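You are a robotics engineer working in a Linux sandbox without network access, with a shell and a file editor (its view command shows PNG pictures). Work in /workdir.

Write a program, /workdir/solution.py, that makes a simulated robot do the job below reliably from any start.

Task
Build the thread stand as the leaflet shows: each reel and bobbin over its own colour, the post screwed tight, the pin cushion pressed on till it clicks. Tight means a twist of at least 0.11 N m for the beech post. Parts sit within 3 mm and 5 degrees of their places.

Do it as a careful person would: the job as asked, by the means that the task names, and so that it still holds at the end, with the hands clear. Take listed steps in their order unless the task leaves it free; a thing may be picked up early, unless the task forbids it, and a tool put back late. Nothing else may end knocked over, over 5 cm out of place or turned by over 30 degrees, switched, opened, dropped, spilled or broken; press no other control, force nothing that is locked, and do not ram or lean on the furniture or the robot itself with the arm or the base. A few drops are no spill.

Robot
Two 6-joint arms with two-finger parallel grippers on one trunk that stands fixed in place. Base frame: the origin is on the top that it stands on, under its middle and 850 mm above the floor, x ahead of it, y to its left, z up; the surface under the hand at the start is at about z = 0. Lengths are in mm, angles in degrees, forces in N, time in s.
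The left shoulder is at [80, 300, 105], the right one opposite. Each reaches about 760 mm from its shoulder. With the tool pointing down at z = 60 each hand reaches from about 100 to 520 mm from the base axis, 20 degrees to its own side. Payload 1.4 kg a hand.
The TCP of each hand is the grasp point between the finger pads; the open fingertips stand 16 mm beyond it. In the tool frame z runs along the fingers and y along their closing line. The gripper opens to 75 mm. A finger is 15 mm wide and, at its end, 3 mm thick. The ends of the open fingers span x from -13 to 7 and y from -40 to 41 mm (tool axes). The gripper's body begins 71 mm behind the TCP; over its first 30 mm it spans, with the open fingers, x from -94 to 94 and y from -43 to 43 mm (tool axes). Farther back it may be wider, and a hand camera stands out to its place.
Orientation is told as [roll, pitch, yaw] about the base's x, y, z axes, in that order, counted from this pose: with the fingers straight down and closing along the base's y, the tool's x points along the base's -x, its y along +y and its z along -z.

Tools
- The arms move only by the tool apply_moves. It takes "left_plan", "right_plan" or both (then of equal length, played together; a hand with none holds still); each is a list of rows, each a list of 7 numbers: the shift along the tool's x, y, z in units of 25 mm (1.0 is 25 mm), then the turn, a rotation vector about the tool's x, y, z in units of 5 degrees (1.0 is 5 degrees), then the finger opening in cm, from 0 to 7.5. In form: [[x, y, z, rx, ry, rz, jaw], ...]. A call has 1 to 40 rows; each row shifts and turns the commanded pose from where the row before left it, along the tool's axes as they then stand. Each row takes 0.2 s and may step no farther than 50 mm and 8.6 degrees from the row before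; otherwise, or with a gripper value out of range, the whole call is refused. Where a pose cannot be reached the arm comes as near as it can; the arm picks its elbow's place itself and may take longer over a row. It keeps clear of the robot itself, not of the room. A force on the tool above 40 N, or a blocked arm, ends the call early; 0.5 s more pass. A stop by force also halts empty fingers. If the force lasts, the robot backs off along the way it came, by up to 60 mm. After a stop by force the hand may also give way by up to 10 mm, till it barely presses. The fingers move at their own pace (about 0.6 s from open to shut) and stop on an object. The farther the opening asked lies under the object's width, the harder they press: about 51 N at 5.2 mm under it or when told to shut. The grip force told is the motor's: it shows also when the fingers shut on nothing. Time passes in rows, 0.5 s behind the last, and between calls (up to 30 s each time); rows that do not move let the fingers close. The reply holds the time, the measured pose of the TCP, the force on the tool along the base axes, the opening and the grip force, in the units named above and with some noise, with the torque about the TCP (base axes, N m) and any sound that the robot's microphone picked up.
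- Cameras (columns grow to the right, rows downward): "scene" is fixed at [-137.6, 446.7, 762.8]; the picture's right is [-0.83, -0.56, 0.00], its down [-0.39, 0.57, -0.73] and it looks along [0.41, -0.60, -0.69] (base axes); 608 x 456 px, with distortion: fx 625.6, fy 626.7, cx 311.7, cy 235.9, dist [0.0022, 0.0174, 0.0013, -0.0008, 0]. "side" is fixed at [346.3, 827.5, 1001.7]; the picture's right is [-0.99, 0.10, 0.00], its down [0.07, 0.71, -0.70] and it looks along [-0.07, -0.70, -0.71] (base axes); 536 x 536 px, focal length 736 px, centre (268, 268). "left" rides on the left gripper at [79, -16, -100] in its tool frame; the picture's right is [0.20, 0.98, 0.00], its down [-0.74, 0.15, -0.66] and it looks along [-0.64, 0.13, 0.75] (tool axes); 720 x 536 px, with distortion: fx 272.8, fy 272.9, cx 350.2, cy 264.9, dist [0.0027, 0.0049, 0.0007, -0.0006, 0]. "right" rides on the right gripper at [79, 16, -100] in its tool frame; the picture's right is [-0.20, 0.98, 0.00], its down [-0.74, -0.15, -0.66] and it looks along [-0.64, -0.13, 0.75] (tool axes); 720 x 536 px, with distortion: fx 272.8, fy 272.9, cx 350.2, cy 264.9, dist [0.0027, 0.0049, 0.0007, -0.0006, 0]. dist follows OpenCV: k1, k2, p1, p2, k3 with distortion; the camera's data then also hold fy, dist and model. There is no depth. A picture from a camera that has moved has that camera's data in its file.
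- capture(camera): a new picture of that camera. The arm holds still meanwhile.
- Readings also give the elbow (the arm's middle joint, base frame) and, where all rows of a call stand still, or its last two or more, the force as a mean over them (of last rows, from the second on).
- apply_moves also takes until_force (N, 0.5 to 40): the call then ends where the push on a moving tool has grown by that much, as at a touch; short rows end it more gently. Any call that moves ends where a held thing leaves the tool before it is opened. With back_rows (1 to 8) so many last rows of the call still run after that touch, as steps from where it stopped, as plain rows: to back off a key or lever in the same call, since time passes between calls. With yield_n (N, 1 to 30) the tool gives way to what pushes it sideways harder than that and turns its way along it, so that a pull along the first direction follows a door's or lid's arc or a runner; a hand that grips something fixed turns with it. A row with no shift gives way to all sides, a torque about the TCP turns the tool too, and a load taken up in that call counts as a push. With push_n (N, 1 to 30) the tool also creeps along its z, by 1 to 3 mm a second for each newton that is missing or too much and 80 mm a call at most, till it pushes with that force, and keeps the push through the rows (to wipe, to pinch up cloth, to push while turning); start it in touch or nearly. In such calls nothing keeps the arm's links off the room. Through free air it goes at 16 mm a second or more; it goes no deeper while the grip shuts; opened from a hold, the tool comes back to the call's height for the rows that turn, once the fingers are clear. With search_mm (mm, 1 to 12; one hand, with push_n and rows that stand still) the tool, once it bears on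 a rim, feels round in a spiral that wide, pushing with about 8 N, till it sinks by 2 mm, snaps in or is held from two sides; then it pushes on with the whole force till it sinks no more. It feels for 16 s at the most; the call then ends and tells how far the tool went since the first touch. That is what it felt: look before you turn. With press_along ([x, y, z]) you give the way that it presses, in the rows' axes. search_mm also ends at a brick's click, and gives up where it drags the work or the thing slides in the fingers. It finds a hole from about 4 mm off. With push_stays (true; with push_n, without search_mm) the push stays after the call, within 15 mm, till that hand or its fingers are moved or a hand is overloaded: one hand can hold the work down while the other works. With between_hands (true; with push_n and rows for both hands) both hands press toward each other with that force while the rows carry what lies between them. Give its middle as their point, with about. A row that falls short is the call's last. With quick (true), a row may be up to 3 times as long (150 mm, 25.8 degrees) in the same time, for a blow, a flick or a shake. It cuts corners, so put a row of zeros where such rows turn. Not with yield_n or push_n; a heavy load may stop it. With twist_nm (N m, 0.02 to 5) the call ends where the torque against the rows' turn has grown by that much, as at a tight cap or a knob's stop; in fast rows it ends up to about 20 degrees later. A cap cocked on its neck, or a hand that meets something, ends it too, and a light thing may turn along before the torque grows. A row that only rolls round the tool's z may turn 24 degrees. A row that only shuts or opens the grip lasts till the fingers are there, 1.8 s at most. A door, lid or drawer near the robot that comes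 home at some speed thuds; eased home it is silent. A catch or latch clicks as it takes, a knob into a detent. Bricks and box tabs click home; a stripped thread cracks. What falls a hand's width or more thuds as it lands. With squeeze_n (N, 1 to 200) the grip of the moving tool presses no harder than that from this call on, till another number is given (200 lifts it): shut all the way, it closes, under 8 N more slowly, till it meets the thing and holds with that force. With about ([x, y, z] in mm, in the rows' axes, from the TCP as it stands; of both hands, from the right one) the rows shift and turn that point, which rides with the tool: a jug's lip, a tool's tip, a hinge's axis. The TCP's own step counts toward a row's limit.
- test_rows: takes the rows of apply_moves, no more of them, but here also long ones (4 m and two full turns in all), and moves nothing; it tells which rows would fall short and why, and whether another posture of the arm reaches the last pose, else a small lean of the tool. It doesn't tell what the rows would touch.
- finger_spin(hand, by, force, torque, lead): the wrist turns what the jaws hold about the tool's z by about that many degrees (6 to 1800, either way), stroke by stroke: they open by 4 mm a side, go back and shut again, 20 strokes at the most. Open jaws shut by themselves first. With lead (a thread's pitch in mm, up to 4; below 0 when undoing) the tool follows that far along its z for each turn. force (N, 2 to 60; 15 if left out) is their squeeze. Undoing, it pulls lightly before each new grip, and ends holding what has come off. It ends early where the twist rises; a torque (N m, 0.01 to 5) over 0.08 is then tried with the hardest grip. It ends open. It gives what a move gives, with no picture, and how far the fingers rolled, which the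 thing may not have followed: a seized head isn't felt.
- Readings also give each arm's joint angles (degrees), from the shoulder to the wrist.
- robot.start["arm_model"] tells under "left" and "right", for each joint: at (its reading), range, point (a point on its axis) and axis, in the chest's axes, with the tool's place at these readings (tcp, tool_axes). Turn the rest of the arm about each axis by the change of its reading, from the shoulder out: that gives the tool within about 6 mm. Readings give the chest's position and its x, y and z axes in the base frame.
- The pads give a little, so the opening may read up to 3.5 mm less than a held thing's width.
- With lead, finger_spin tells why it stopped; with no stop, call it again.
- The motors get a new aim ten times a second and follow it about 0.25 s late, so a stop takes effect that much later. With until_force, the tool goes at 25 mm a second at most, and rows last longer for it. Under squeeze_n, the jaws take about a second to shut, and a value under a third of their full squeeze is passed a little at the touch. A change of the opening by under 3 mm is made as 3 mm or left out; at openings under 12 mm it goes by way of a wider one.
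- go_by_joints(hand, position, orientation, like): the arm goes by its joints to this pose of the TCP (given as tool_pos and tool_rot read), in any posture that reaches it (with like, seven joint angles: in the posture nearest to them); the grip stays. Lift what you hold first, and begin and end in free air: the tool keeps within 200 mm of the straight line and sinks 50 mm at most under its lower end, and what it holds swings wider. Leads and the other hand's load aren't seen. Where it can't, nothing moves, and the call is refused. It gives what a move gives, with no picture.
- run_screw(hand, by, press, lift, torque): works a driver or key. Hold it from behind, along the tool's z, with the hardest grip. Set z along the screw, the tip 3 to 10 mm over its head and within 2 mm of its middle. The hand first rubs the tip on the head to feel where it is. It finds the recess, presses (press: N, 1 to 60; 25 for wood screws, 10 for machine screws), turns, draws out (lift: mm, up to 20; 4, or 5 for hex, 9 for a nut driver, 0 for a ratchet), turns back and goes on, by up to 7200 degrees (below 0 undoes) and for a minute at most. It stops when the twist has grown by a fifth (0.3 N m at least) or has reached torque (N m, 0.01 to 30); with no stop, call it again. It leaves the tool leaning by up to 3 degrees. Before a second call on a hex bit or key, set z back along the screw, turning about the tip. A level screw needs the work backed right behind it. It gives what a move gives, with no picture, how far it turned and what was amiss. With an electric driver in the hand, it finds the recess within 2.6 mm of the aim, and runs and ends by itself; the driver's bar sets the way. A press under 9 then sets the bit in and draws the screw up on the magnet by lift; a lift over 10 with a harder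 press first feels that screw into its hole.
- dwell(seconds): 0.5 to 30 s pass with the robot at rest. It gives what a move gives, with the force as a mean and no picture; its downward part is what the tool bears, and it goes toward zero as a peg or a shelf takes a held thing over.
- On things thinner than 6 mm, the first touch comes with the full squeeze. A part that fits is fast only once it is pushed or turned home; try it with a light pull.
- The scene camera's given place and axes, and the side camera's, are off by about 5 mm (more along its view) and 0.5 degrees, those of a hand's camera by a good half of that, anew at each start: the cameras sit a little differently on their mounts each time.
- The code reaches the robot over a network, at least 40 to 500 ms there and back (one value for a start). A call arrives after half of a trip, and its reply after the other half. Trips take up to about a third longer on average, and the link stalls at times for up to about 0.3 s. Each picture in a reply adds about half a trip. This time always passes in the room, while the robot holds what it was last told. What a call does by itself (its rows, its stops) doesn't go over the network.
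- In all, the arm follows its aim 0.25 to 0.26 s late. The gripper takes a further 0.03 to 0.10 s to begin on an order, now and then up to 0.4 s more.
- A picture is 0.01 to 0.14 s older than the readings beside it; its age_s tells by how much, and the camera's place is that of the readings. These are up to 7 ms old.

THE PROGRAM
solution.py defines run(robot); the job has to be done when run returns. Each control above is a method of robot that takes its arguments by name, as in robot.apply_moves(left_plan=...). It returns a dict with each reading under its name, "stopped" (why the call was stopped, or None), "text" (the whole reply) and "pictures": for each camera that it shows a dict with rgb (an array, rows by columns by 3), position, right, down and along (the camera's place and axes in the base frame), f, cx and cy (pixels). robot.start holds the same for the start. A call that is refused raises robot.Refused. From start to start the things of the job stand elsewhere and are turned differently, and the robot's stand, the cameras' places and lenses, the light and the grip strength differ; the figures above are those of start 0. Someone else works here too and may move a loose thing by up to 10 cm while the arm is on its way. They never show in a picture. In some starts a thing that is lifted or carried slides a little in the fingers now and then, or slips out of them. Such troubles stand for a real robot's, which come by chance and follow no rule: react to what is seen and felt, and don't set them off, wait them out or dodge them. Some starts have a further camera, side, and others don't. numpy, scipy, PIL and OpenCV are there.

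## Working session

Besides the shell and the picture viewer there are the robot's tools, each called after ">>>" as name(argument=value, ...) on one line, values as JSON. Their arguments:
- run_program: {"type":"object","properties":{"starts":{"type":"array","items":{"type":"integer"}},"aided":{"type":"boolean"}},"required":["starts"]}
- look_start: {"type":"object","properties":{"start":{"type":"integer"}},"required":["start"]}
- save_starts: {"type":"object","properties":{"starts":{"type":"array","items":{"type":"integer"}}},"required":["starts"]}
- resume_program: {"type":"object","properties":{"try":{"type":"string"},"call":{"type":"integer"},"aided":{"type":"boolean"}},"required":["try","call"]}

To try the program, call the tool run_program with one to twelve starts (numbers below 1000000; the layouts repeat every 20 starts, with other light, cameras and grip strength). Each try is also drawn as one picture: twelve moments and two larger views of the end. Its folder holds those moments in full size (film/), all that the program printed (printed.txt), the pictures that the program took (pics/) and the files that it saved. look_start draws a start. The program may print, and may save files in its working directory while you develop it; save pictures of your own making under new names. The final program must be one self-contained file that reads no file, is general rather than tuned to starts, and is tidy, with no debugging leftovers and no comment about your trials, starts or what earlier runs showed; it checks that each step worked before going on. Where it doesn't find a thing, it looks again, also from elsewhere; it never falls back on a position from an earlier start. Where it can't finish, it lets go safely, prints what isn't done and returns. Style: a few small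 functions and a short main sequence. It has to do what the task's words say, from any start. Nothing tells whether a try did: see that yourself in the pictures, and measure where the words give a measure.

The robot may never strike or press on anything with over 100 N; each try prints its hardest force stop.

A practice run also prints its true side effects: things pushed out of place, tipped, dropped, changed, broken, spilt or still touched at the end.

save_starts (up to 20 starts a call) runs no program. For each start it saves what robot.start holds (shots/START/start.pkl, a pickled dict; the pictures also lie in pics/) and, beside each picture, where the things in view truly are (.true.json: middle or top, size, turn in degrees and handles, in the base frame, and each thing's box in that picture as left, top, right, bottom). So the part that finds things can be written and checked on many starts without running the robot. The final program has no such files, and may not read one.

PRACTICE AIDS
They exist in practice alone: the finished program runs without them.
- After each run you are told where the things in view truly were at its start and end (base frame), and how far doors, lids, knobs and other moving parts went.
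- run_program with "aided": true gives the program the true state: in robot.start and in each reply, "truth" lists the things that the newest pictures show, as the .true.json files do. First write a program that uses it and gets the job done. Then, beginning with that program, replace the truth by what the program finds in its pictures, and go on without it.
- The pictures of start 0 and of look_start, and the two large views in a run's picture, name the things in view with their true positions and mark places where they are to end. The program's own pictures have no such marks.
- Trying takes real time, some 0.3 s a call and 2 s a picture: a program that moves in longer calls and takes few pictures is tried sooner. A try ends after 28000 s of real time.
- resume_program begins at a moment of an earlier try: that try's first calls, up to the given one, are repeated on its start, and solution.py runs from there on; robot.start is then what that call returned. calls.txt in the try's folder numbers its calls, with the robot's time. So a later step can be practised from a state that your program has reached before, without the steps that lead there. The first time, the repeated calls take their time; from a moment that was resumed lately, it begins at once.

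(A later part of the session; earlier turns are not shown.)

>>> run_program(starts=[1,2,3,24,5,6,7,8,9,10,11,12], aided=true)

```text
start 1: the program ran to its end; ended at 1100 s after 631 calls; force stops 0; side effects: none; picture: runs/029_start1/film.png
truly, at the start (base frame, mm): stone stand foot middle [304.0, -59.0, 21.0], turned -94.0 degrees; brass spindle middle [345.0, 232.0, 53.0], turned -90.0 degrees; red cotton reel middle [330.0, -302.0, 25.0], turned -89.0 degrees; red machine bobbin middle [259.0, -252.0, 10.0], turned -89.0 degrees; brass spindle middle [345.0, 187.0, 53.0], turned -90.0 degrees; blue cotton reel middle [328.0, -200.0, 25.0], turned -89.0 degrees; blue machine bobbin middle [261.0, -354.0, 10.0], turned -89.0 degrees; brass spindle middle [345.0, 143.0, 53.0], turned -90.0 degrees; yellow cotton reel middle [331.0, -353.0, 25.0], turned -89.0 degrees; yellow machine bobbin middle [258.0, -201.0, 10.0], turned -89.0 degrees; brass spindle middle [345.0, 97.0, 53.0], turned -90.0 degrees; green cotton reel middle [329.0, -251.0, 25.0], turned -89.0 degrees; green machine bobbin middle [260.0, -303.0, 10.0], turned -89.0 degrees; beech post middle [268.0, 210.0, 58.0], turned -90.0 degrees; purple pin cushion middle [268.0, 125.0, 22.0], turned -90.0 degrees; reel tray middle [295.0, -277.0, 6.0], turned -89.0 degrees
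truly, at the end (base frame, mm): stone stand foot middle [304.0, -59.0, 21.0], turned -94.0 degrees; brass spindle middle [260.0, -7.0, 54.0], turned -140.0 degrees; red cotton reel middle [259.0, -8.0, 57.0], turned -58.0 degrees; red machine bobbin middle [260.0, -7.0, 84.0], turned -49.0 degrees; brass spindle middle [253.0, -103.0, 54.0], turned -135.0 degrees; blue cotton reel middle [253.0, -103.0, 57.0], turned -64.0 degrees; blue machine bobbin middle [253.0, -103.0, 84.0], turned -23.0 degrees; brass spindle middle [356.0, -15.0, 54.0], turned -109.0 degrees; yellow cotton reel middle [355.0, -15.0, 57.0], turned 41.0 degrees; yellow machine bobbin middle [355.0, -15.0, 84.0], turned -69.0 degrees; brass spindle middle [349.0, -111.0, 54.0], turned -94.0 degrees; green cotton reel middle [348.0, -111.0, 57.0], turned -112.0 degrees; green machine bobbin middle [349.0, -111.0, 84.0], turned -47.0 degrees; beech post middle [304.0, -59.0, 83.0], turned -124.0 degrees; purple pin cushion middle [304.0, -59.0, 143.0], turned -98.0 degrees; reel tray middle [295.0, -277.0, 6.0], turned -89.0 degrees
green bobbin over the green ring: the green bobbin is not where it was
The thread stand is built.
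VERDICT 16 off: [] calls 631 heard [(620, 'snap')]

start 2: the program ran to its end; ended at 1068 s after 668 calls; force stops 0; side effects: none; picture: runs/029_start2/film.png
truly, at the start (base frame, mm): stone stand foot middle [304.0, -64.0, 21.0], turned -85.0 degrees; brass spindle middle [345.0, 232.0, 53.0], turned -90.0 degrees; red cotton reel middle [335.0, -300.0, 25.0], turned -90.0 degrees; red machine bobbin middle [265.0, -250.0, 10.0], turned -90.0 degrees; brass spindle middle [345.0, 187.0, 53.0], turned -90.0 degrees; blue cotton reel middle [335.0, -198.0, 25.0], turned -90.0 degrees; blue machine bobbin middle [265.0, -352.0, 10.0], turned -90.0 degrees; brass spindle middle [345.0, 143.0, 53.0], turned -90.0 degrees; yellow cotton reel middle [335.0, -352.0, 25.0], turned -90.0 degrees; yellow machine bobbin middle [265.0, -199.0, 10.0], turned -90.0 degrees; brass spindle middle [345.0, 97.0, 53.0], turned -90.0 degrees; green cotton reel middle [335.0, -249.0, 25.0], turned -90.0 degrees; green machine bobbin middle [265.0, -301.0, 10.0], turned -90.0 degrees; beech post middle [268.0, 210.0, 58.0], turned -90.0 degrees; purple pin cushion middle [268.0, 125.0, 22.0], turned -90.0 degrees; reel tray middle [300.0, -275.0, 6.0], turned -90.0 degrees
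truly, at the end (base frame, mm): stone stand foot middle [304.0, -64.0, 21.0], turned -85.0 degrees; brass spindle middle [252.0, -21.0, 54.0], turned -177.0 degrees; red cotton reel middle [252.0, -22.0, 57.0], turned -50.0 degrees; red machine bobbin middle [252.0, -21.0, 84.0], turned -51.0 degrees; brass spindle middle [262.0, -116.0, 54.0], turned -127.0 degrees; blue cotton reel middle [262.0, -117.0, 57.0], turned -74.0 degrees; blue machine bobbin middle [262.0, -116.0, 84.0], turned -38.0 degrees; brass spindle middle [348.0, -11.0, 54.0], turned -110.0 degrees; yellow cotton reel middle [347.0, -11.0, 57.0], turned -25.0 degrees; yellow machine bobbin middle [348.0, -11.0, 84.0], turned -71.0 degrees; brass spindle middle [357.0, -107.0, 54.0], turned -90.0 degrees; green cotton reel middle [356.0, -107.0, 57.0], turned 19.0 degrees; green machine bobbin middle [357.0, -107.0, 84.0], turned -59.0 degrees; beech post middle [304.0, -64.0, 83.0], turned -123.0 degrees; purple pin cushion middle [304.0, -64.0, 143.0], turned -109.0 degrees; reel tray middle [300.0, -275.0, 6.0], turned -90.0 degrees
green reel over the green ring: the green reel is not where it was
The thread stand is built.
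VERDICT 16 off: [] calls 668 heard [(657, 'snap')]

start 3: the program ran to its end; ended at 1115 s after 645 calls; force stops 0; side effects: none; picture: runs/029_start3/film.png
truly, at the start (base frame, mm): stone stand foot middle [299.0, -69.0, 21.0], turned -93.0 degrees; brass spindle middle [345.0, 232.0, 53.0], turned -90.0 degrees; red cotton reel middle [335.0, -300.0, 25.0], turned -90.0 degrees; red machine bobbin middle [265.0, -250.0, 10.0], turned -90.0 degrees; brass spindle middle [345.0, 187.0, 53.0], turned -90.0 degrees; blue cotton reel middle [335.0, -198.0, 25.0], turned -90.0 degrees; blue machine bobbin middle [265.0, -352.0, 10.0], turned -90.0 degrees; brass spindle middle [345.0, 143.0, 53.0], turned -90.0 degrees; yellow cotton reel middle [335.0, -352.0, 25.0], turned -90.0 degrees; yellow machine bobbin middle [265.0, -199.0, 10.0], turned -90.0 degrees; brass spindle middle [345.0, 97.0, 53.0], turned -90.0 degrees; green cotton reel middle [335.0, -249.0, 25.0], turned -90.0 degrees; green machine bobbin middle [265.0, -301.0, 10.0], turned -90.0 degrees; beech post middle [268.0, 210.0, 58.0], turned -90.0 degrees; purple pin cushion middle [268.0, 125.0, 22.0], turned -90.0 degrees; reel tray middle [300.0, -275.0, 6.0], turned -90.0 degrees
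truly, at the end (base frame, mm): stone stand foot middle [299.0, -68.0, 21.0], turned -93.0 degrees; brass spindle middle [253.0, -19.0, 54.0], turned -141.0 degrees; red cotton reel middle [253.0, -19.0, 57.0], turned -59.0 degrees; red machine bobbin middle [253.0, -19.0, 84.0], turned -51.0 degrees; brass spindle middle [249.0, -115.0, 54.0], turned -134.0 degrees; blue cotton reel middle [248.0, -115.0, 57.0], turned -66.0 degrees; blue machine bobbin middle [249.0, -115.0, 84.0], turned -27.0 degrees; brass spindle middle [350.0, -22.0, 54.0], turned -91.0 degrees; yellow cotton reel middle [350.0, -22.0, 57.0], turned 38.0 degrees; yellow machine bobbin middle [350.0, -22.0, 84.0], turned -71.0 degrees; brass spindle middle [345.0, -119.0, 54.0], turned -93.0 degrees; green cotton reel middle [344.0, -119.0, 57.0], turned -102.0 degrees; green machine bobbin middle [345.0, -119.0, 84.0], turned -56.0 degrees; beech post middle [299.0, -68.0, 83.0], turned -124.0 degrees; purple pin cushion middle [299.0, -68.0, 143.0], turned -110.0 degrees; reel tray middle [300.0, -275.0, 6.0], turned -90.0 degrees
The thread stand is built.
VERDICT 16 off: [] calls 645 heard [(634, 'snap')]

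start 24: the program ran to its end; ended at 1047 s after 587 calls; force stops 0; side effects: none; picture: runs/029_start24/film.png
truly, at the start (base frame, mm): stone stand foot middle [310.0, -146.0, 21.0], turned -88.0 degrees; brass spindle middle [337.0, 138.0, 53.0], turned -88.0 degrees; red cotton reel middle [335.0, -400.0, 25.0], turned -90.0 degrees; red machine bobbin middle [265.0, -350.0, 10.0], turned -90.0 degrees; brass spindle middle [338.0, 93.0, 53.0], turned -88.0 degrees; blue cotton reel middle [335.0, -298.0, 25.0], turned -90.0 degrees; blue machine bobbin middle [265.0, -452.0, 10.0], turned -90.0 degrees; brass spindle middle [340.0, 48.0, 53.0], turned -88.0 degrees; yellow cotton reel middle [335.0, -452.0, 25.0], turned -90.0 degrees; yellow machine bobbin middle [265.0, -299.0, 10.0], turned -90.0 degrees; brass spindle middle [341.0, 3.0, 53.0], turned -88.0 degrees; green cotton reel middle [335.0, -349.0, 25.0], turned -90.0 degrees; green machine bobbin middle [265.0, -401.0, 10.0], turned -90.0 degrees; beech post middle [261.0, 114.0, 58.0], turned -88.0 degrees; purple pin cushion middle [263.0, 29.0, 22.0], turned -88.0 degrees; spindle tray middle [294.0, 70.0, 13.0], turned -88.0 degrees
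truly, at the end (base frame, mm): stone stand foot middle [311.0, -146.0, 21.0], turned -88.0 degrees; brass spindle middle [260.0, -99.0, 54.0], turned -82.0 degrees; red cotton reel middle [261.0, -100.0, 57.0], turned -31.0 degrees; red machine bobbin middle [260.0, -99.0, 84.0], turned -26.0 degrees; brass spindle middle [264.0, -195.0, 54.0], turned -104.0 degrees; blue cotton reel middle [264.0, -196.0, 57.0], turned -61.0 degrees; blue machine bobbin middle [264.0, -195.0, 84.0], turned -22.0 degrees; brass spindle middle [357.0, -96.0, 54.0], turned -102.0 degrees; yellow cotton reel middle [357.0, -96.0, 57.0], turned -36.0 degrees; yellow machine bobbin middle [357.0, -96.0, 84.0], turned -54.0 degrees; brass spindle middle [361.0, -192.0, 54.0], turned -64.0 degrees; green cotton reel middle [361.0, -192.0, 57.0], turned 33.0 degrees; green machine bobbin middle [361.0, -192.0, 84.0], turned -45.0 degrees; beech post middle [311.0, -146.0, 83.0], turned -120.0 degrees; purple pin cushion middle [311.0, -146.0, 143.0], turned -107.0 degrees; reel tray middle [300.0, -375.0, 6.0], turned -90.0 degrees
purple cushion: the purple cushion is not where it was
The thread stand is built.
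VERDICT 16 off: [] calls 587 heard [(576, 'snap')]

start 5: the program ran to its end; ended at 1184 s after 644 calls; force stops 0; side effects: none; picture: runs/029_start5/film.png
truly, at the start (base frame, mm): stone stand foot middle [300.0, -73.0, 21.0], turned -87.0 degrees; brass spindle middle [345.0, 232.0, 53.0], turned -90.0 degrees; red cotton reel middle [335.0, -300.0, 25.0], turned -90.0 degrees; red machine bobbin middle [265.0, -250.0, 10.0], turned -90.0 degrees; brass spindle middle [345.0, 187.0, 53.0], turned -90.0 degrees; blue cotton reel middle [335.0, -198.0, 25.0], turned -90.0 degrees; blue machine bobbin middle [265.0, -352.0, 10.0], turned -90.0 degrees; brass spindle middle [345.0, 143.0, 53.0], turned -90.0 degrees; yellow cotton reel middle [335.0, -352.0, 25.0], turned -90.0 degrees; yellow machine bobbin middle [265.0, -199.0, 10.0], turned -90.0 degrees; brass spindle middle [345.0, 97.0, 53.0], turned -90.0 degrees; green cotton reel middle [335.0, -249.0, 25.0], turned -90.0 degrees; green machine bobbin middle [265.0, -301.0, 10.0], turned -90.0 degrees; beech post middle [268.0, 210.0, 58.0], turned -90.0 degrees; purple pin cushion middle [268.0, 125.0, 22.0], turned -90.0 degrees; reel tray middle [300.0, -275.0, 6.0], turned -90.0 degrees
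truly, at the end (base frame, mm): stone stand foot middle [300.0, -73.0, 21.0], turned -87.0 degrees; brass spindle middle [249.0, -27.0, 54.0], turned -141.0 degrees; red cotton reel middle [249.0, -28.0, 57.0], turned -47.0 degrees; red machine bobbin middle [249.0, -27.0, 84.0], turned -52.0 degrees; brass spindle middle [254.0, -123.0, 54.0], turned -124.0 degrees; blue cotton reel middle [253.0, -124.0, 57.0], turned -66.0 degrees; blue machine bobbin middle [254.0, -123.0, 84.0], turned -28.0 degrees; brass spindle middle [346.0, -22.0, 54.0], turned -108.0 degrees; yellow cotton reel middle [345.0, -22.0, 57.0], turned -33.0 degrees; yellow machine bobbin middle [346.0, -22.0, 84.0], turned -70.0 degrees; brass spindle middle [350.0, -119.0, 54.0], turned -88.0 degrees; green cotton reel middle [349.0, -119.0, 57.0], turned -128.0 degrees; green machine bobbin middle [350.0, -119.0, 84.0], turned -57.0 degrees; beech post middle [300.0, -73.0, 83.0], turned -125.0 degrees; purple pin cushion middle [300.0, -73.0, 143.0], turned -110.0 degrees; reel tray middle [300.0, -275.0, 6.0], turned -90.0 degrees
The thread stand is built.
VERDICT 16 off: [] calls 644 heard [(633, 'snap')]

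start 6: the program ran to its end; ended at 1584 s after 762 calls; force stops 1, the hardest at 102 N; side effects: none; picture: runs/029_start6/film.png
truly, at the start (base frame, mm): stone stand foot middle [302.0, -69.0, 21.0], turned -85.0 degrees; brass spindle middle [345.0, 232.0, 53.0], turned -90.0 degrees; red cotton reel middle [335.0, -300.0, 25.0], turned -90.0 degrees; red machine bobbin middle [265.0, -250.0, 10.0], turned -90.0 degrees; brass spindle middle [345.0, 187.0, 53.0], turned -90.0 degrees; blue cotton reel middle [335.0, -198.0, 25.0], turned -90.0 degrees; blue machine bobbin middle [265.0, -352.0, 10.0], turned -90.0 degrees; brass spindle middle [345.0, 143.0, 53.0], turned -90.0 degrees; yellow cotton reel middle [335.0, -352.0, 25.0], turned -90.0 degrees; yellow machine bobbin middle [265.0, -199.0, 10.0], turned -90.0 degrees; brass spindle middle [345.0, 97.0, 53.0], turned -90.0 degrees; green cotton reel middle [335.0, -249.0, 25.0], turned -90.0 degrees; green machine bobbin middle [265.0, -301.0, 10.0], turned -90.0 degrees; beech post middle [268.0, 210.0, 58.0], turned -90.0 degrees; purple pin cushion middle [268.0, 125.0, 22.0], turned -90.0 degrees; reel tray middle [300.0, -275.0, 6.0], turned -90.0 degrees
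truly, at the end (base frame, mm): stone stand foot middle [302.0, -69.0, 21.0], turned -85.0 degrees; brass spindle middle [251.0, 46.0, 14.0], turned -64.0 degrees; red cotton reel middle [246.0, 44.0, 14.0], turned 116.0 degrees; red machine bobbin middle [217.0, 30.0, 13.0], turned 116.0 degrees; brass spindle middle [258.0, -122.0, 54.0], turned -124.0 degrees; blue cotton reel middle [257.0, -122.0, 57.0], turned -66.0 degrees; blue machine bobbin middle [258.0, -122.0, 84.0], turned -29.0 degrees; brass spindle middle [346.0, -18.0, 54.0], turned -110.0 degrees; yellow cotton reel middle [345.0, -18.0, 57.0], turned -33.0 degrees; yellow machine bobbin middle [346.0, -18.0, 84.0], turned -61.0 degrees; brass spindle middle [354.0, -113.0, 54.0], turned -97.0 degrees; green cotton reel middle [354.0, -113.0, 57.0], turned -102.0 degrees; green machine bobbin middle [354.0, -113.0, 85.0], turned -42.0 degrees; beech post middle [302.0, -69.0, 83.0], turned -129.0 degrees; purple pin cushion middle [268.0, 125.0, 22.0], turned -90.0 degrees; reel tray middle [300.0, -275.0, 6.0], turned -90.0 degrees
green bobbin over the green ring: the right arm was stopped: stopped in row 2 (right hand): the force on the tool passed its limit at 102 N (the readings are from after the stop); the commanded pose is now the measured one
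red bobbin over the red ring: it does not sit on its seat
red bobbin over the red ring: the red bobbin is not where it was
red bobbin over the red ring: the red bobbin is not where it was
red bobbin over the red ring: it is not to be seen
red bobbin over the red ring: the red bobbin is not where it was
Not done: red bobbin over the red ring, purple cushion
VERDICT 16 off: [('brass spindle', [251.0, 46.0, 14.0], 90), ('red cotton reel', [246.0, 44.0, 14.0], 90), ('red machine bobbin', [217.0, 30.0, 13.0], 93), ('purple pin cushion', [268.0, 125.0, 22.0], 0)] calls 762 heard []

start 7: the program ran to its end; ended at 960 s after 640 calls; force stops 0; side effects: none; picture: runs/029_start7/film.png
truly, at the start (base frame, mm): stone stand foot middle [307.0, -63.0, 21.0], turned -86.0 degrees; brass spindle middle [345.0, 232.0, 53.0], turned -90.0 degrees; red cotton reel middle [335.0, -300.0, 25.0], turned -90.0 degrees; red machine bobbin middle [265.0, -250.0, 10.0], turned -90.0 degrees; brass spindle middle [345.0, 187.0, 53.0], turned -90.0 degrees; blue cotton reel middle [335.0, -198.0, 25.0], turned -90.0 degrees; blue machine bobbin middle [265.0, -352.0, 10.0], turned -90.0 degrees; brass spindle middle [345.0, 143.0, 53.0], turned -90.0 degrees; yellow cotton reel middle [335.0, -352.0, 25.0], turned -90.0 degrees; yellow machine bobbin middle [265.0, -199.0, 10.0], turned -90.0 degrees; brass spindle middle [345.0, 97.0, 53.0], turned -90.0 degrees; green cotton reel middle [335.0, -249.0, 25.0], turned -90.0 degrees; green machine bobbin middle [265.0, -301.0, 10.0], turned -90.0 degrees; beech post middle [268.0, 210.0, 58.0], turned -90.0 degrees; purple pin cushion middle [268.0, 125.0, 22.0], turned -90.0 degrees; reel tray middle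 [300.0, -275.0, 6.0], turned -90.0 degrees
truly, at the end (base frame, mm): stone stand foot middle [307.0, -63.0, 21.0], turned -86.0 degrees; brass spindle middle [255.0, -20.0, 54.0], turned -140.0 degrees; red cotton reel middle [255.0, -20.0, 57.0], turned -47.0 degrees; red machine bobbin middle [255.0, -20.0, 84.0], turned -50.0 degrees; brass spindle middle [263.0, -116.0, 54.0], turned -124.0 degrees; blue cotton reel middle [262.0, -116.0, 57.0], turned -66.0 degrees; blue machine bobbin middle [263.0, -116.0, 84.0], turned -29.0 degrees; brass spindle middle [352.0, -12.0, 54.0], turned -108.0 degrees; yellow cotton reel middle [351.0, -12.0, 57.0], turned -32.0 degrees; yellow machine bobbin middle [352.0, -12.0, 84.0], turned -69.0 degrees; brass spindle middle [358.0, -108.0, 54.0], turned -100.0 degrees; green cotton reel middle [358.0, -109.0, 57.0], turned -101.0 degrees; green machine bobbin middle [358.0, -108.0, 84.0], turned -56.0 degrees; beech post middle [307.0, -63.0, 83.0], turned -123.0 degrees; purple pin cushion middle [307.0, -63.0, 143.0], turned -110.0 degrees; reel tray middle [300.0, -275.0, 6.0], turned -90.0 degrees
The thread stand is built.
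VERDICT 16 off: [] calls 640 heard [(629, 'snap')]

start 8: the program ran to its end; ended at 990 s after 584 calls; force stops 0; side effects: none; picture: runs/029_start8/film.png
truly, at the start (base frame, mm): stone stand foot middle [297.0, -51.0, 21.0], turned -83.0 degrees; brass spindle middle [345.0, 232.0, 53.0], turned -90.0 degrees; red cotton reel middle [335.0, -300.0, 25.0], turned -90.0 degrees; red machine bobbin middle [265.0, -250.0, 10.0], turned -90.0 degrees; brass spindle middle [345.0, 187.0, 53.0], turned -90.0 degrees; blue cotton reel middle [335.0, -198.0, 25.0], turned -90.0 degrees; blue machine bobbin middle [265.0, -352.0, 10.0], turned -90.0 degrees; brass spindle middle [345.0, 143.0, 53.0], turned -90.0 degrees; yellow cotton reel middle [335.0, -352.0, 25.0], turned -90.0 degrees; yellow machine bobbin middle [265.0, -199.0, 10.0], turned -90.0 degrees; brass spindle middle [345.0, 97.0, 53.0], turned -90.0 degrees; green cotton reel middle [335.0, -249.0, 25.0], turned -90.0 degrees; green machine bobbin middle [265.0, -301.0, 10.0], turned -90.0 degrees; beech post middle [268.0, 210.0, 58.0], turned -90.0 degrees; purple pin cushion middle [268.0, 125.0, 22.0], turned -90.0 degrees; reel tray middle [300.0, -275.0, 6.0], turned -90.0 degrees
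truly, at the end (base frame, mm): stone stand foot middle [297.0, -51.0, 21.0], turned -83.0 degrees; brass spindle middle [244.0, -10.0, 54.0], turned -177.0 degrees; red cotton reel middle [243.0, -10.0, 57.0], turned -43.0 degrees; red machine bobbin middle [244.0, -10.0, 84.0], turned -47.0 degrees; brass spindle middle [255.0, -105.0, 54.0], turned -127.0 degrees; blue cotton reel middle [255.0, -105.0, 57.0], turned -63.0 degrees; blue machine bobbin middle [255.0, -105.0, 84.0], turned -24.0 degrees; brass spindle middle [339.0, 2.0, 54.0], turned -98.0 degrees; yellow cotton reel middle [339.0, 3.0, 57.0], turned -77.0 degrees; yellow machine bobbin middle [339.0, 2.0, 84.0], turned -65.0 degrees; brass spindle middle [351.0, -93.0, 54.0], turned -87.0 degrees; green cotton reel middle [350.0, -94.0, 57.0], turned -99.0 degrees; green machine bobbin middle [351.0, -93.0, 84.0], turned -52.0 degrees; beech post middle [297.0, -51.0, 83.0], turned -122.0 degrees; purple pin cushion middle [297.0, -51.0, 143.0], turned -107.0 degrees; reel tray middle [300.0, -275.0, 6.0], turned -90.0 degrees
The thread stand is built.
VERDICT 16 off: [] calls 584 heard [(573, 'snap')]

start 9: the program ran to its end; ended at 1049 s after 669 calls; force stops 0; side effects: none; picture: runs/029_start9/film.png
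truly, at the start (base frame, mm): stone stand foot middle [309.0, -51.0, 21.0], turned -86.0 degrees; brass spindle middle [345.0, 232.0, 53.0], turned -90.0 degrees; red cotton reel middle [335.0, -300.0, 25.0], turned -90.0 degrees; red machine bobbin middle [265.0, -250.0, 10.0], turned -90.0 degrees; brass spindle middle [345.0, 187.0, 53.0], turned -90.0 degrees; blue cotton reel middle [335.0, -198.0, 25.0], turned -90.0 degrees; blue machine bobbin middle [265.0, -352.0, 10.0], turned -90.0 degrees; brass spindle middle [345.0, 143.0, 53.0], turned -90.0 degrees; yellow cotton reel middle [335.0, -352.0, 25.0], turned -90.0 degrees; yellow machine bobbin middle [265.0, -199.0, 10.0], turned -90.0 degrees; brass spindle middle [345.0, 97.0, 53.0], turned -90.0 degrees; green cotton reel middle [335.0, -249.0, 25.0], turned -90.0 degrees; green machine bobbin middle [265.0, -301.0, 10.0], turned -90.0 degrees; beech post middle [268.0, 210.0, 58.0], turned -90.0 degrees; purple pin cushion middle [268.0, 125.0, 22.0], turned -90.0 degrees; reel tray middle [300.0, -275.0, 6.0], turned -90.0 degrees
truly, at the end (base frame, mm): stone stand foot middle [309.0, -51.0, 21.0], turned -87.0 degrees; brass spindle middle [258.0, -7.0, 54.0], turned -137.0 degrees; red cotton reel middle [257.0, -7.0, 57.0], turned -46.0 degrees; red machine bobbin middle [258.0, -7.0, 84.0], turned -49.0 degrees; brass spindle middle [264.0, -102.0, 54.0], turned -122.0 degrees; blue cotton reel middle [263.0, -103.0, 57.0], turned -66.0 degrees; blue machine bobbin middle [264.0, -102.0, 84.0], turned -31.0 degrees; brass spindle middle [354.0, -1.0, 54.0], turned -130.0 degrees; yellow cotton reel middle [355.0, -1.0, 57.0], turned 1.0 degrees; yellow machine bobbin middle [354.0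, 0.0, 84.0], turned -70.0 degrees; brass spindle middle [360.0, -96.0, 54.0], turned -97.0 degrees; green cotton reel middle [359.0, -96.0, 57.0], turned -101.0 degrees; green machine bobbin middle [360.0, -96.0, 84.0], turned -56.0 degrees; beech post middle [309.0, -51.0, 83.0], turned -123.0 degrees; purple pin cushion middle [309.0, -51.0, 143.0], turned -96.0 degrees; reel tray middle [300.0, -275.0, 6.0], turned -90.0 degrees
The thread stand is built.
VERDICT 16 off: [] calls 669 heard [(658, 'snap')]

start 10: the program ran to its end; ended at 1099 s after 636 calls; force stops 0; side effects: none; picture: runs/029_start10/film.png
truly, at the start (base frame, mm): stone stand foot middle [303.0, -118.0, 21.0], turned -96.0 degrees; brass spindle middle [345.0, 182.0, 53.0], turned -90.0 degrees; red cotton reel middle [335.0, -350.0, 25.0], turned -90.0 degrees; red machine bobbin middle [265.0, -300.0, 10.0], turned -90.0 degrees; brass spindle middle [345.0, 137.0, 53.0], turned -90.0 degrees; blue cotton reel middle [335.0, -248.0, 25.0], turned -90.0 degrees; blue machine bobbin middle [265.0, -402.0, 10.0], turned -90.0 degrees; brass spindle middle [345.0, 93.0, 53.0], turned -90.0 degrees; yellow cotton reel middle [335.0, -402.0, 25.0], turned -90.0 degrees; yellow machine bobbin middle [265.0, -249.0, 10.0], turned -90.0 degrees; brass spindle middle [345.0, 47.0, 53.0], turned -90.0 degrees; green cotton reel middle [335.0, -299.0, 25.0], turned -90.0 degrees; green machine bobbin middle [265.0, -351.0, 10.0], turned -90.0 degrees; beech post middle [268.0, 160.0, 58.0], turned -90.0 degrees; purple pin cushion middle [268.0, 75.0, 22.0], turned -90.0 degrees; reel tray middle [300.0, -325.0, 6.0], turned -90.0 degrees
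truly, at the end (base frame, mm): stone stand foot middle [303.0, -118.0, 21.0], turned -96.0 degrees; brass spindle middle [260.0, -65.0, 54.0], turned -142.0 degrees; red cotton reel middle [260.0, -65.0, 57.0], turned -28.0 degrees; red machine bobbin middle [260.0, -65.0, 84.0], turned -41.0 degrees; brass spindle middle [250.0, -161.0, 54.0], turned -110.0 degrees; blue cotton reel middle [249.0, -162.0, 57.0], turned -78.0 degrees; blue machine bobbin middle [250.0, -161.0, 84.0], turned -30.0 degrees; brass spindle middle [355.0, -75.0, 54.0], turned -120.0 degrees; yellow cotton reel middle [355.0, -76.0, 57.0], turned -20.0 degrees; yellow machine bobbin middle [355.0, -75.0, 84.0], turned -72.0 degrees; brass spindle middle [345.0, -171.0, 54.0], turned -106.0 degrees; green cotton reel middle [345.0, -171.0, 57.0], turned -106.0 degrees; green machine bobbin middle [345.0, -171.0, 84.0], turned -49.0 degrees; beech post middle [303.0, -118.0, 83.0], turned -119.0 degrees; purple pin cushion middle [303.0, -118.0, 143.0], turned -114.0 degrees; reel tray middle [300.0, -325.0, 6.0], turned -90.0 degrees
green reel over the green ring: the right arm was stopped: stopped in row 4 (right hand): the held thing left the tool; the commanded pose is now the measured one
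The thread stand is built.
VERDICT 16 off: [] calls 636 heard [(625, 'snap')]

start 11: the program ran to its end; ended at 952 s after 637 calls; force stops 0; side effects: none; picture: runs/029_start11/film.png
truly, at the start (base frame, mm): stone stand foot middle [308.0, -70.0, 21.0], turned -87.0 degrees; brass spindle middle [345.0, 232.0, 53.0], turned -90.0 degrees; red cotton reel middle [335.0, -300.0, 25.0], turned -90.0 degrees; red machine bobbin middle [265.0, -250.0, 10.0], turned -90.0 degrees; brass spindle middle [345.0, 187.0, 53.0], turned -90.0 degrees; blue cotton reel middle [335.0, -198.0, 25.0], turned -90.0 degrees; blue machine bobbin middle [265.0, -352.0, 10.0], turned -90.0 degrees; brass spindle middle [345.0, 143.0, 53.0], turned -90.0 degrees; yellow cotton reel middle [335.0, -352.0, 25.0], turned -90.0 degrees; yellow machine bobbin middle [265.0, -199.0, 10.0], turned -90.0 degrees; brass spindle middle [345.0, 97.0, 53.0], turned -90.0 degrees; green cotton reel middle [335.0, -249.0, 25.0], turned -90.0 degrees; green machine bobbin middle [265.0, -301.0, 10.0], turned -90.0 degrees; beech post middle [268.0, 210.0, 58.0], turned -90.0 degrees; purple pin cushion middle [268.0, 125.0, 22.0], turned -90.0 degrees; reel tray middle [300.0, -275.0, 6.0], turned -90.0 degrees
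truly, at the end (base frame, mm): stone stand foot middle [308.0, -71.0, 21.0], turned -87.0 degrees; brass spindle middle [258.0, -25.0, 54.0], turned -137.0 degrees; red cotton reel middle [257.0, -26.0, 57.0], turned -50.0 degrees; red machine bobbin middle [258.0, -25.0, 84.0], turned -51.0 degrees; brass spindle middle [262.0, -121.0, 54.0], turned -127.0 degrees; blue cotton reel middle [261.0, -122.0, 57.0], turned -74.0 degrees; blue machine bobbin middle [262.0, -121.0, 84.0], turned -37.0 degrees; brass spindle middle [354.0, -21.0, 54.0], turned -108.0 degrees; yellow cotton reel middle [353.0, -21.0, 57.0], turned -122.0 degrees; yellow machine bobbin middle [354.0, -21.0, 84.0], turned -72.0 degrees; brass spindle middle [359.0, -116.0, 54.0], turned -103.0 degrees; green cotton reel middle [359.0, -117.0, 57.0], turned -101.0 degrees; green machine bobbin middle [359.0, -116.0, 84.0], turned -59.0 degrees; beech post middle [308.0, -71.0, 83.0], turned -122.0 degrees; purple pin cushion middle [308.0, -71.0, 143.0], turned -111.0 degrees; reel tray middle [300.0, -275.0, 6.0], turned -90.0 degrees
The thread stand is built.
VERDICT 16 off: [] calls 637 heard [(626, 'snap')]

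start 12: the program ran to its end; ended at 2211 s after 1292 calls; force stops 0; side effects: none; picture: runs/029_start12/film.png
truly, at the start (base frame, mm): stone stand foot middle [292.0, -50.0, 21.0], turned -89.0 degrees; brass spindle middle [345.0, 232.0, 53.0], turned -90.0 degrees; red cotton reel middle [335.0, -300.0, 25.0], turned -90.0 degrees; red machine bobbin middle [265.0, -250.0, 10.0], turned -90.0 degrees; brass spindle middle [345.0, 187.0, 53.0], turned -90.0 degrees; blue cotton reel middle [335.0, -198.0, 25.0], turned -90.0 degrees; blue machine bobbin middle [265.0, -352.0, 10.0], turned -90.0 degrees; brass spindle middle [345.0, 143.0, 53.0], turned -90.0 degrees; yellow cotton reel middle [335.0, -352.0, 25.0], turned -90.0 degrees; yellow machine bobbin middle [265.0, -199.0, 10.0], turned -90.0 degrees; brass spindle middle [345.0, 97.0, 53.0], turned -90.0 degrees; green cotton reel middle [335.0, -249.0, 25.0], turned -90.0 degrees; green machine bobbin middle [265.0, -301.0, 10.0], turned -90.0 degrees; beech post middle [268.0, 210.0, 58.0], turned -90.0 degrees; purple pin cushion middle [268.0, 125.0, 22.0], turned -90.0 degrees; reel tray middle [300.0, -275.0, 6.0], turned -90.0 degrees
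truly, at the end (base frame, mm): stone stand foot middle [292.0, -51.0, 21.0], turned -89.0 degrees; brass spindle middle [243.0, -4.0, 54.0], turned -135.0 degrees; red cotton reel middle [243.0, -5.0, 57.0], turned -55.0 degrees; red machine bobbin middle [243.0, -4.0, 84.0], turned -47.0 degrees; brass spindle middle [245.0, -100.0, 54.0], turned -134.0 degrees; blue cotton reel middle [244.0, -100.0, 57.0], turned -62.0 degrees; blue machine bobbin middle [245.0, -100.0, 84.0], turned -22.0 degrees; brass spindle middle [339.0, -2.0, 54.0], turned -104.0 degrees; yellow cotton reel middle [339.0, -3.0, 57.0], turned 42.0 degrees; yellow machine bobbin middle [339.0, -2.0, 84.0], turned -66.0 degrees; brass spindle middle [341.0, -98.0, 54.0], turned -97.0 degrees; green cotton reel middle [341.0, -99.0, 57.0], turned -99.0 degrees; green machine bobbin middle [341.0, -98.0, 84.0], turned -53.0 degrees; beech post middle [292.0, -51.0, 83.0], turned -125.0 degrees; purple pin cushion middle [292.0, -51.0, 143.0], turned -105.0 degrees; reel tray middle [300.0, -275.0, 6.0], turned -90.0 degrees
The thread stand is built.
VERDICT 16 off: [] calls 1292 heard [(1280, 'snap')]
```

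```bash
cd /workdir; sed -n '/green bobbin/,$p' runs/029_start6/dev.txt | cut -c1-330 | head -70
```

```text
430 == green bobbin over the green ring right (12, 0, 0) [ 261. -304.    4.]
445    see green bobbin 0.42 72 0.41796814802392895 [4, 2, 4, 2, 1, 0.01] [ 0.6 -0.2 -0.8  0.   0.1]
445    see foot 0.52 750 0.5229607861475888 [3, 3, 2, 1, 1, 1] [-0.1 -1.4 -1.3 -0.3  0.8]
452    see green bobbin 0.42 72 0.42084691170968264 [0.1, 0.5, 3, 0.3, 0.05, 0.01] [-0.  0. -0. -0.  0.]
452    see foot 0.52 719 0.5217925110666305 [3, 3, 2, 1, 1, 1] [-1.2  0.4  0.3  0.1  0.2]
452  lined [ 0.4 -0.6  8. ] lean 1.7 err (array([ 3.7, -0.6, -0.6]), 2)
453  lowered [ 1.1 -0.3 -2.5] [-2.3, -1.8, 4.4]
465 FAILED the right arm was stopped: stopped in row 2 (right hand): the force on the tool passed its limit at 102 N (the readings are from after the stop); the commanded pose is now the measured one [('green cotton reel', [350.0, -116.0, 58.0], 9), ('green machine bobbin', [347.0, -118.0, 85.0], 9)]
491  looked round [297. -71.  28.] [('green bobbin', [348.0, -114.0, 80.0]), ('yellow bobbin', [261.0, -200.0, 4.0]), ('blue bobbin', [261.0, -354.0, 4.0]), ('red bobbin', [261.0, -252.0, 4.0]), ('purple cushion', [265.0, 124.0, 4.0])]
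491 == green bobbin over the green ring right (12, 0, 0) [ 348. -114.   80.]
502    see foot 0.51 680 0.5100759447993756 [3, 3, 2, 1, 1, 1] [-0.3 -0.6  0.8  0.4  0.4]
505  confirmed [ 0.1  0.6 -0.1 -0.2 -0.3] 0.69
505 == yellow bobbin over the yellow ring right (12, -12, 0) [ 261. -200.    4.]
521    see foot 0.52 740 0.5246485346841262 [3, 3, 2, 1, 1, 1] [-0.7 -0.6  0.7 -0.2 -0.2]
526    see foot 0.51 695 0.5078140935588678 [3, 3, 2, 1, 1, 1] [ 0.9  1.  -0.6  0.1 -0.5]
529    see foot 0.5 686 0.5046784342666875 [3, 3, 2, 1, 1, 1] [ 0.1  0.2 -0.5  0.  -0.1]
529  lined [ 0.3 -0.5  7.8] lean 1.2 err (array([ 0.9, -0.7, -0.1]), 2)
530  lowered [ 0.3 -0.5 -5.2] [-2.4, -3.6, 3.1]
540  pressed None [  0.5   0.4 -21.5] [-0.5, 0.8, 3.5] [(127.5, -0.5), (127.6, -0.4), (127.5, -0.2), (114.4, 3.1), (110.7, 5.2), (105.7, 5.7), (101.5, 5.5), (98.6, 6.9), (97.8, 7.7), (96.8, 10.9), (96.9, 12.2), (95.9, 15.6), (96.1, 15.8), (98.2, 3.5)]
541    see yellow bobbin 0.39 42 0.0 [0.1, 0.5, 3, 0.3, 0.05, 0.01] [ 0. -0. -0.  0. -0.]
541    see yellow bobbin 0.62 40 0.6192545476555824 [6, 2, 8, 2, 6, 0.01] [ 0.7  0.1 -0.7 -0.   2.6]
541    see foot 0.49 699 0.4887614756752836 [3, 3, 2, 1, 1, 1] [-0.8  0.1  0.4 -0.2  0.2]
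544    see foot 0.5 663 0.5009322723301406 [3, 3, 2, 1, 1, 1] [ 0.3  0.  -0.7  0.  -0. ]
544  confirmed [ 0.5 -0.4 -0.   0.4  0.1] 0.69
544 == blue bobbin over the blue ring right (12, 0, 0) [ 261. -354.    4.]
564  lined [ 0.7 -0.5  7.8] lean 1.9 err (array([ 2.6,  0.2, -0.6]), 3)
565  lowered [ 1.8  0.2 -4.8] [-1.9, -1.1, 5.2]
576  pressed None [  1.5   1.5 -21.2] [-0.1, 0.1, 2.1] [(126.9, 1.3), (126.4, 0.7), (126.3, 0.5), (113.6, 5.2), (113.4, 9.1), (110.1, 10.7), (107.4, 9.5), (104.4, 10.9), (100.8, 11.5), (97.4, 10.2), (96.6, 12.5), (96.2, 16.5), (95.4, 21.1), (95.8, 14.9), (97.3, 2.1)]
577    see blue bobbin 0.42 37 0.41668665731275406 [0.1, 0.5, 3, 0.3, 0.05, 0.01] [0.  0.1 0.1 0.  0. ]
577    see blue bobbin 0.53 34 0.533060099323728 [6, 2, 8, 2, 6, 0.01] [ 1.1  0.  -0.8  0.1  2.8]
580  confirmed [ 0.4  0.   1.1 -0.6  0.4] 0.7
580 == red bobbin over the red ring right (12, 0, 0) [ 261. -252.    4.]
595    see red bobbin 0.77 69 0.7694007637132193 [6, 2, 8, 2, 6, 0.01] [-1.3  0.2  1.  -0.   2.7]
599  lined [-0.6 -0.8  8. ] lean 1.3 err (array([ 2.1, -0.1,  0.2]), 4)
600  lowered [ 0.1  0.1 -2.2] [-1.3, -1.8, 4.4]
612  pressed None [ -4.4  -5.5 -21.7] [0.1, 0.0, 4.5] [(128.2, 0.9), (128.0, 0.6), (117.7, 4.4), (118.1, 6.1), (117.3, 11.9), (117.2, 14.2), (116.3, 14.8), (116.7, 16.5), (115.1, 18.0), (96.8, 11.8), (96.6, 16.9), (96.0, 20.8), (90.4, 24.8), (95.9, 19.4), (98.1, 4.5)]
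613    see red bobbin 0.49 63 0.49099927506749574 [0.1, 0.5, 3, 0.3, 0.05, 0.01] [-0.   0.1 -0.1 -0.  -0. ]
613    see red bobbin 0.63 65 0.633773371072916 [6, 2, 8, 2, 6, 0.01] [-0.7  0.2  1.2 -0.1 -3.7]
613    see foot 0.51 1225 0.5132375180910806 [3, 3, 2, 1, 1, 1] [-0.3  0.3 -0.4  0.  -0.1]
614  lowered [-8.  -9.2  8.7] [1.7, 1.7, 0.8]
617    see foot 0.51 1298 0.5144024043484503 [3, 3, 2, 1, 1, 1] [0.3 0.4 0.1 0.1 0.1]
617  lined [-0.6  0.   9.9] lean 9.8 err (array([-4.5,  0.1,  0.4]), 15)
618  lowered [-0.5  0.2 -1.5] [-1.7, -2.9, 5.7]
632  pressed None [  8.2  11.1 -60.4] [-0.5, 0.3, 1.7] [(114.6, 5.7), (114.8, 3.4), (114.0, 10.9), (113.4, 16.1), (112.9, 19.6), (110.7, 22.2), (110.3, 23.5), (106.7, 26.1), (106.4, 28.7), (105.7, 33.0), (68.0, 14.5), (55.3, 10.0), (54.2, 5.6), (53.4, 9.3), (54.6, 1.7)]
633    see red bobbin 0.0 0 0.0 [0.1, 0.5, 3, 0.3, 0.05, 0.01] [0. 0. 0. 0. 0.]
633    see foot 0.44 847 0.4405727848530992 [3, 3, 2, 1, 1, 1] [-0.5  0.4  0.2 -0.2  0. ]
634  lowered [ 9.8 12.5 10.5] [1.6, 2.6, 2.2]
637    see red bobbin 0.18 68 0.0 [0.1, 0.5, 3, 0.3, 0.05, 0.01] [ 0. -0. -0. -0. -0.]
637    see foot 0.5 1288 0.496671485659766 [3, 3, 2, 1, 1, 1] [ 0.1 -0.2 -0.2  0.1 -0.1]
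637  lined [-0.7 -0.3  6.9] lean 8.0 err (array([-14.4,   1.1,  -0.6]), 106)
638  lowered [ -1.2  -0.8 -10.8] [-0.4, 0.3, -0.6]
645  pressed None [ -4.6  -5.4 -34.3] [-0.1, -0.8, -0.5] [(54.2, 5.6), (53.4, 9.3), (54.6, 1.7), (124.8, 2.2), (120.6, 0.4), (120.3, -1.3), (102.0, -0.6), (87.0, -1.1), (79.7, 0.9), (79.9, -1.0), (79.7, 0.2), (77.1, 0.6), (76.9, 0.6), (77.1, -0.5)]
646    see red bobbin 0.0 0 0.0 [0.1, 0.5, 3, 0.3, 0.05, 0.01] [0. 0. 0. 0. 0.]
646    see foot 0.44 1181 0.442883364493631 [3, 3, 2, 1, 1, 1] [-0.3 -0.2  0.7  0.1  0.3]
649    see foot 0.45 1238 0.4531237130345115 [3, 3, 2, 1, 1, 1] [ 0.5  0.3  0.1  0.1 -0.5]
649    see red bobbin 0.0 91 0.0 [2, 2, 3, 2, 2, 0.01] [-0.  0.  0. -0.  0.]
649 FAILED it does not sit on its seat [('brass spindle', [251.0, 46.0, 14.0], 90), ('red cotton reel', [246.0, 44.0, 14.0], 90), ('red machine bobbin', [217.0, 30.0, 13.0], 93)]
673  looked round [297. -70.  28.] [('red bobbin', [250.0, -40.0, 4.0]), ('purple cushion', [264.0, 124.0, 4.0])]
673 == red bobbin over the red ring left (35, 12, 0) [250. -40.   4.]
675    see red bobbin 0.0 0 0.0 [5, 5, 2, 0.7, 0.7, 0.01] [0. 0. 0. 0. 0.]
675 FAILED the red bobbin is not where it was [('brass spindle', [251.0, 46.0, 14.0], 90), ('red cotton reel', [246.0, 44.0, 14.0], 90), ('red machine bobbin', [217.0, 30.0, 13.0], 93)]
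700  looked round [297. -70.  28.] [('red bobbin', [255.0, -21.0, 4.0]), ('purple cushion', [265.0, 124.0, 4.0])]
700 == red bobbin over the red ring right (6, 0, 0) [255. -21.   4.]
703    see red bobbin 0.0 0 0.0 [5, 5, 2, 0.7, 0.7, 0.01] [0. 0. 0. 0. 0.]
703 FAILED the red bobbin is not where it was [('brass spindle', [251.0, 46.0, 14.0], 90), ('red cotton reel', [246.0, 44.0, 14.0], 90), ('red machine bobbin', [217.0, 30.0, 13.0], 93)]
728  looked round [298. -71.  28.] [('purple cushion', [265.0, 124.0, 4.0])]
728 FAILED it is not to be seen [('brass spindle', [251.0, 46.0, 14.0], 90), ('red cotton reel', [246.0, 44.0, 14.0], 90), ('red machine bobbin', [217.0, 30.0, 13.0], 93)]
752  looked round [298. -71.  28.] [('red bobbin', [251.0, -39.0, 4.0]), ('purple cushion', [264.0, 124.0, 4.0])]
752 == red bobbin over the red ring left (35, 0, 0) [251. -39.   4.]
754    see red bobbin 0.0 0 0.0 [5, 5, 2, 0.7, 0.7, 0.01] [0. 0. 0. 0. 0.]
```

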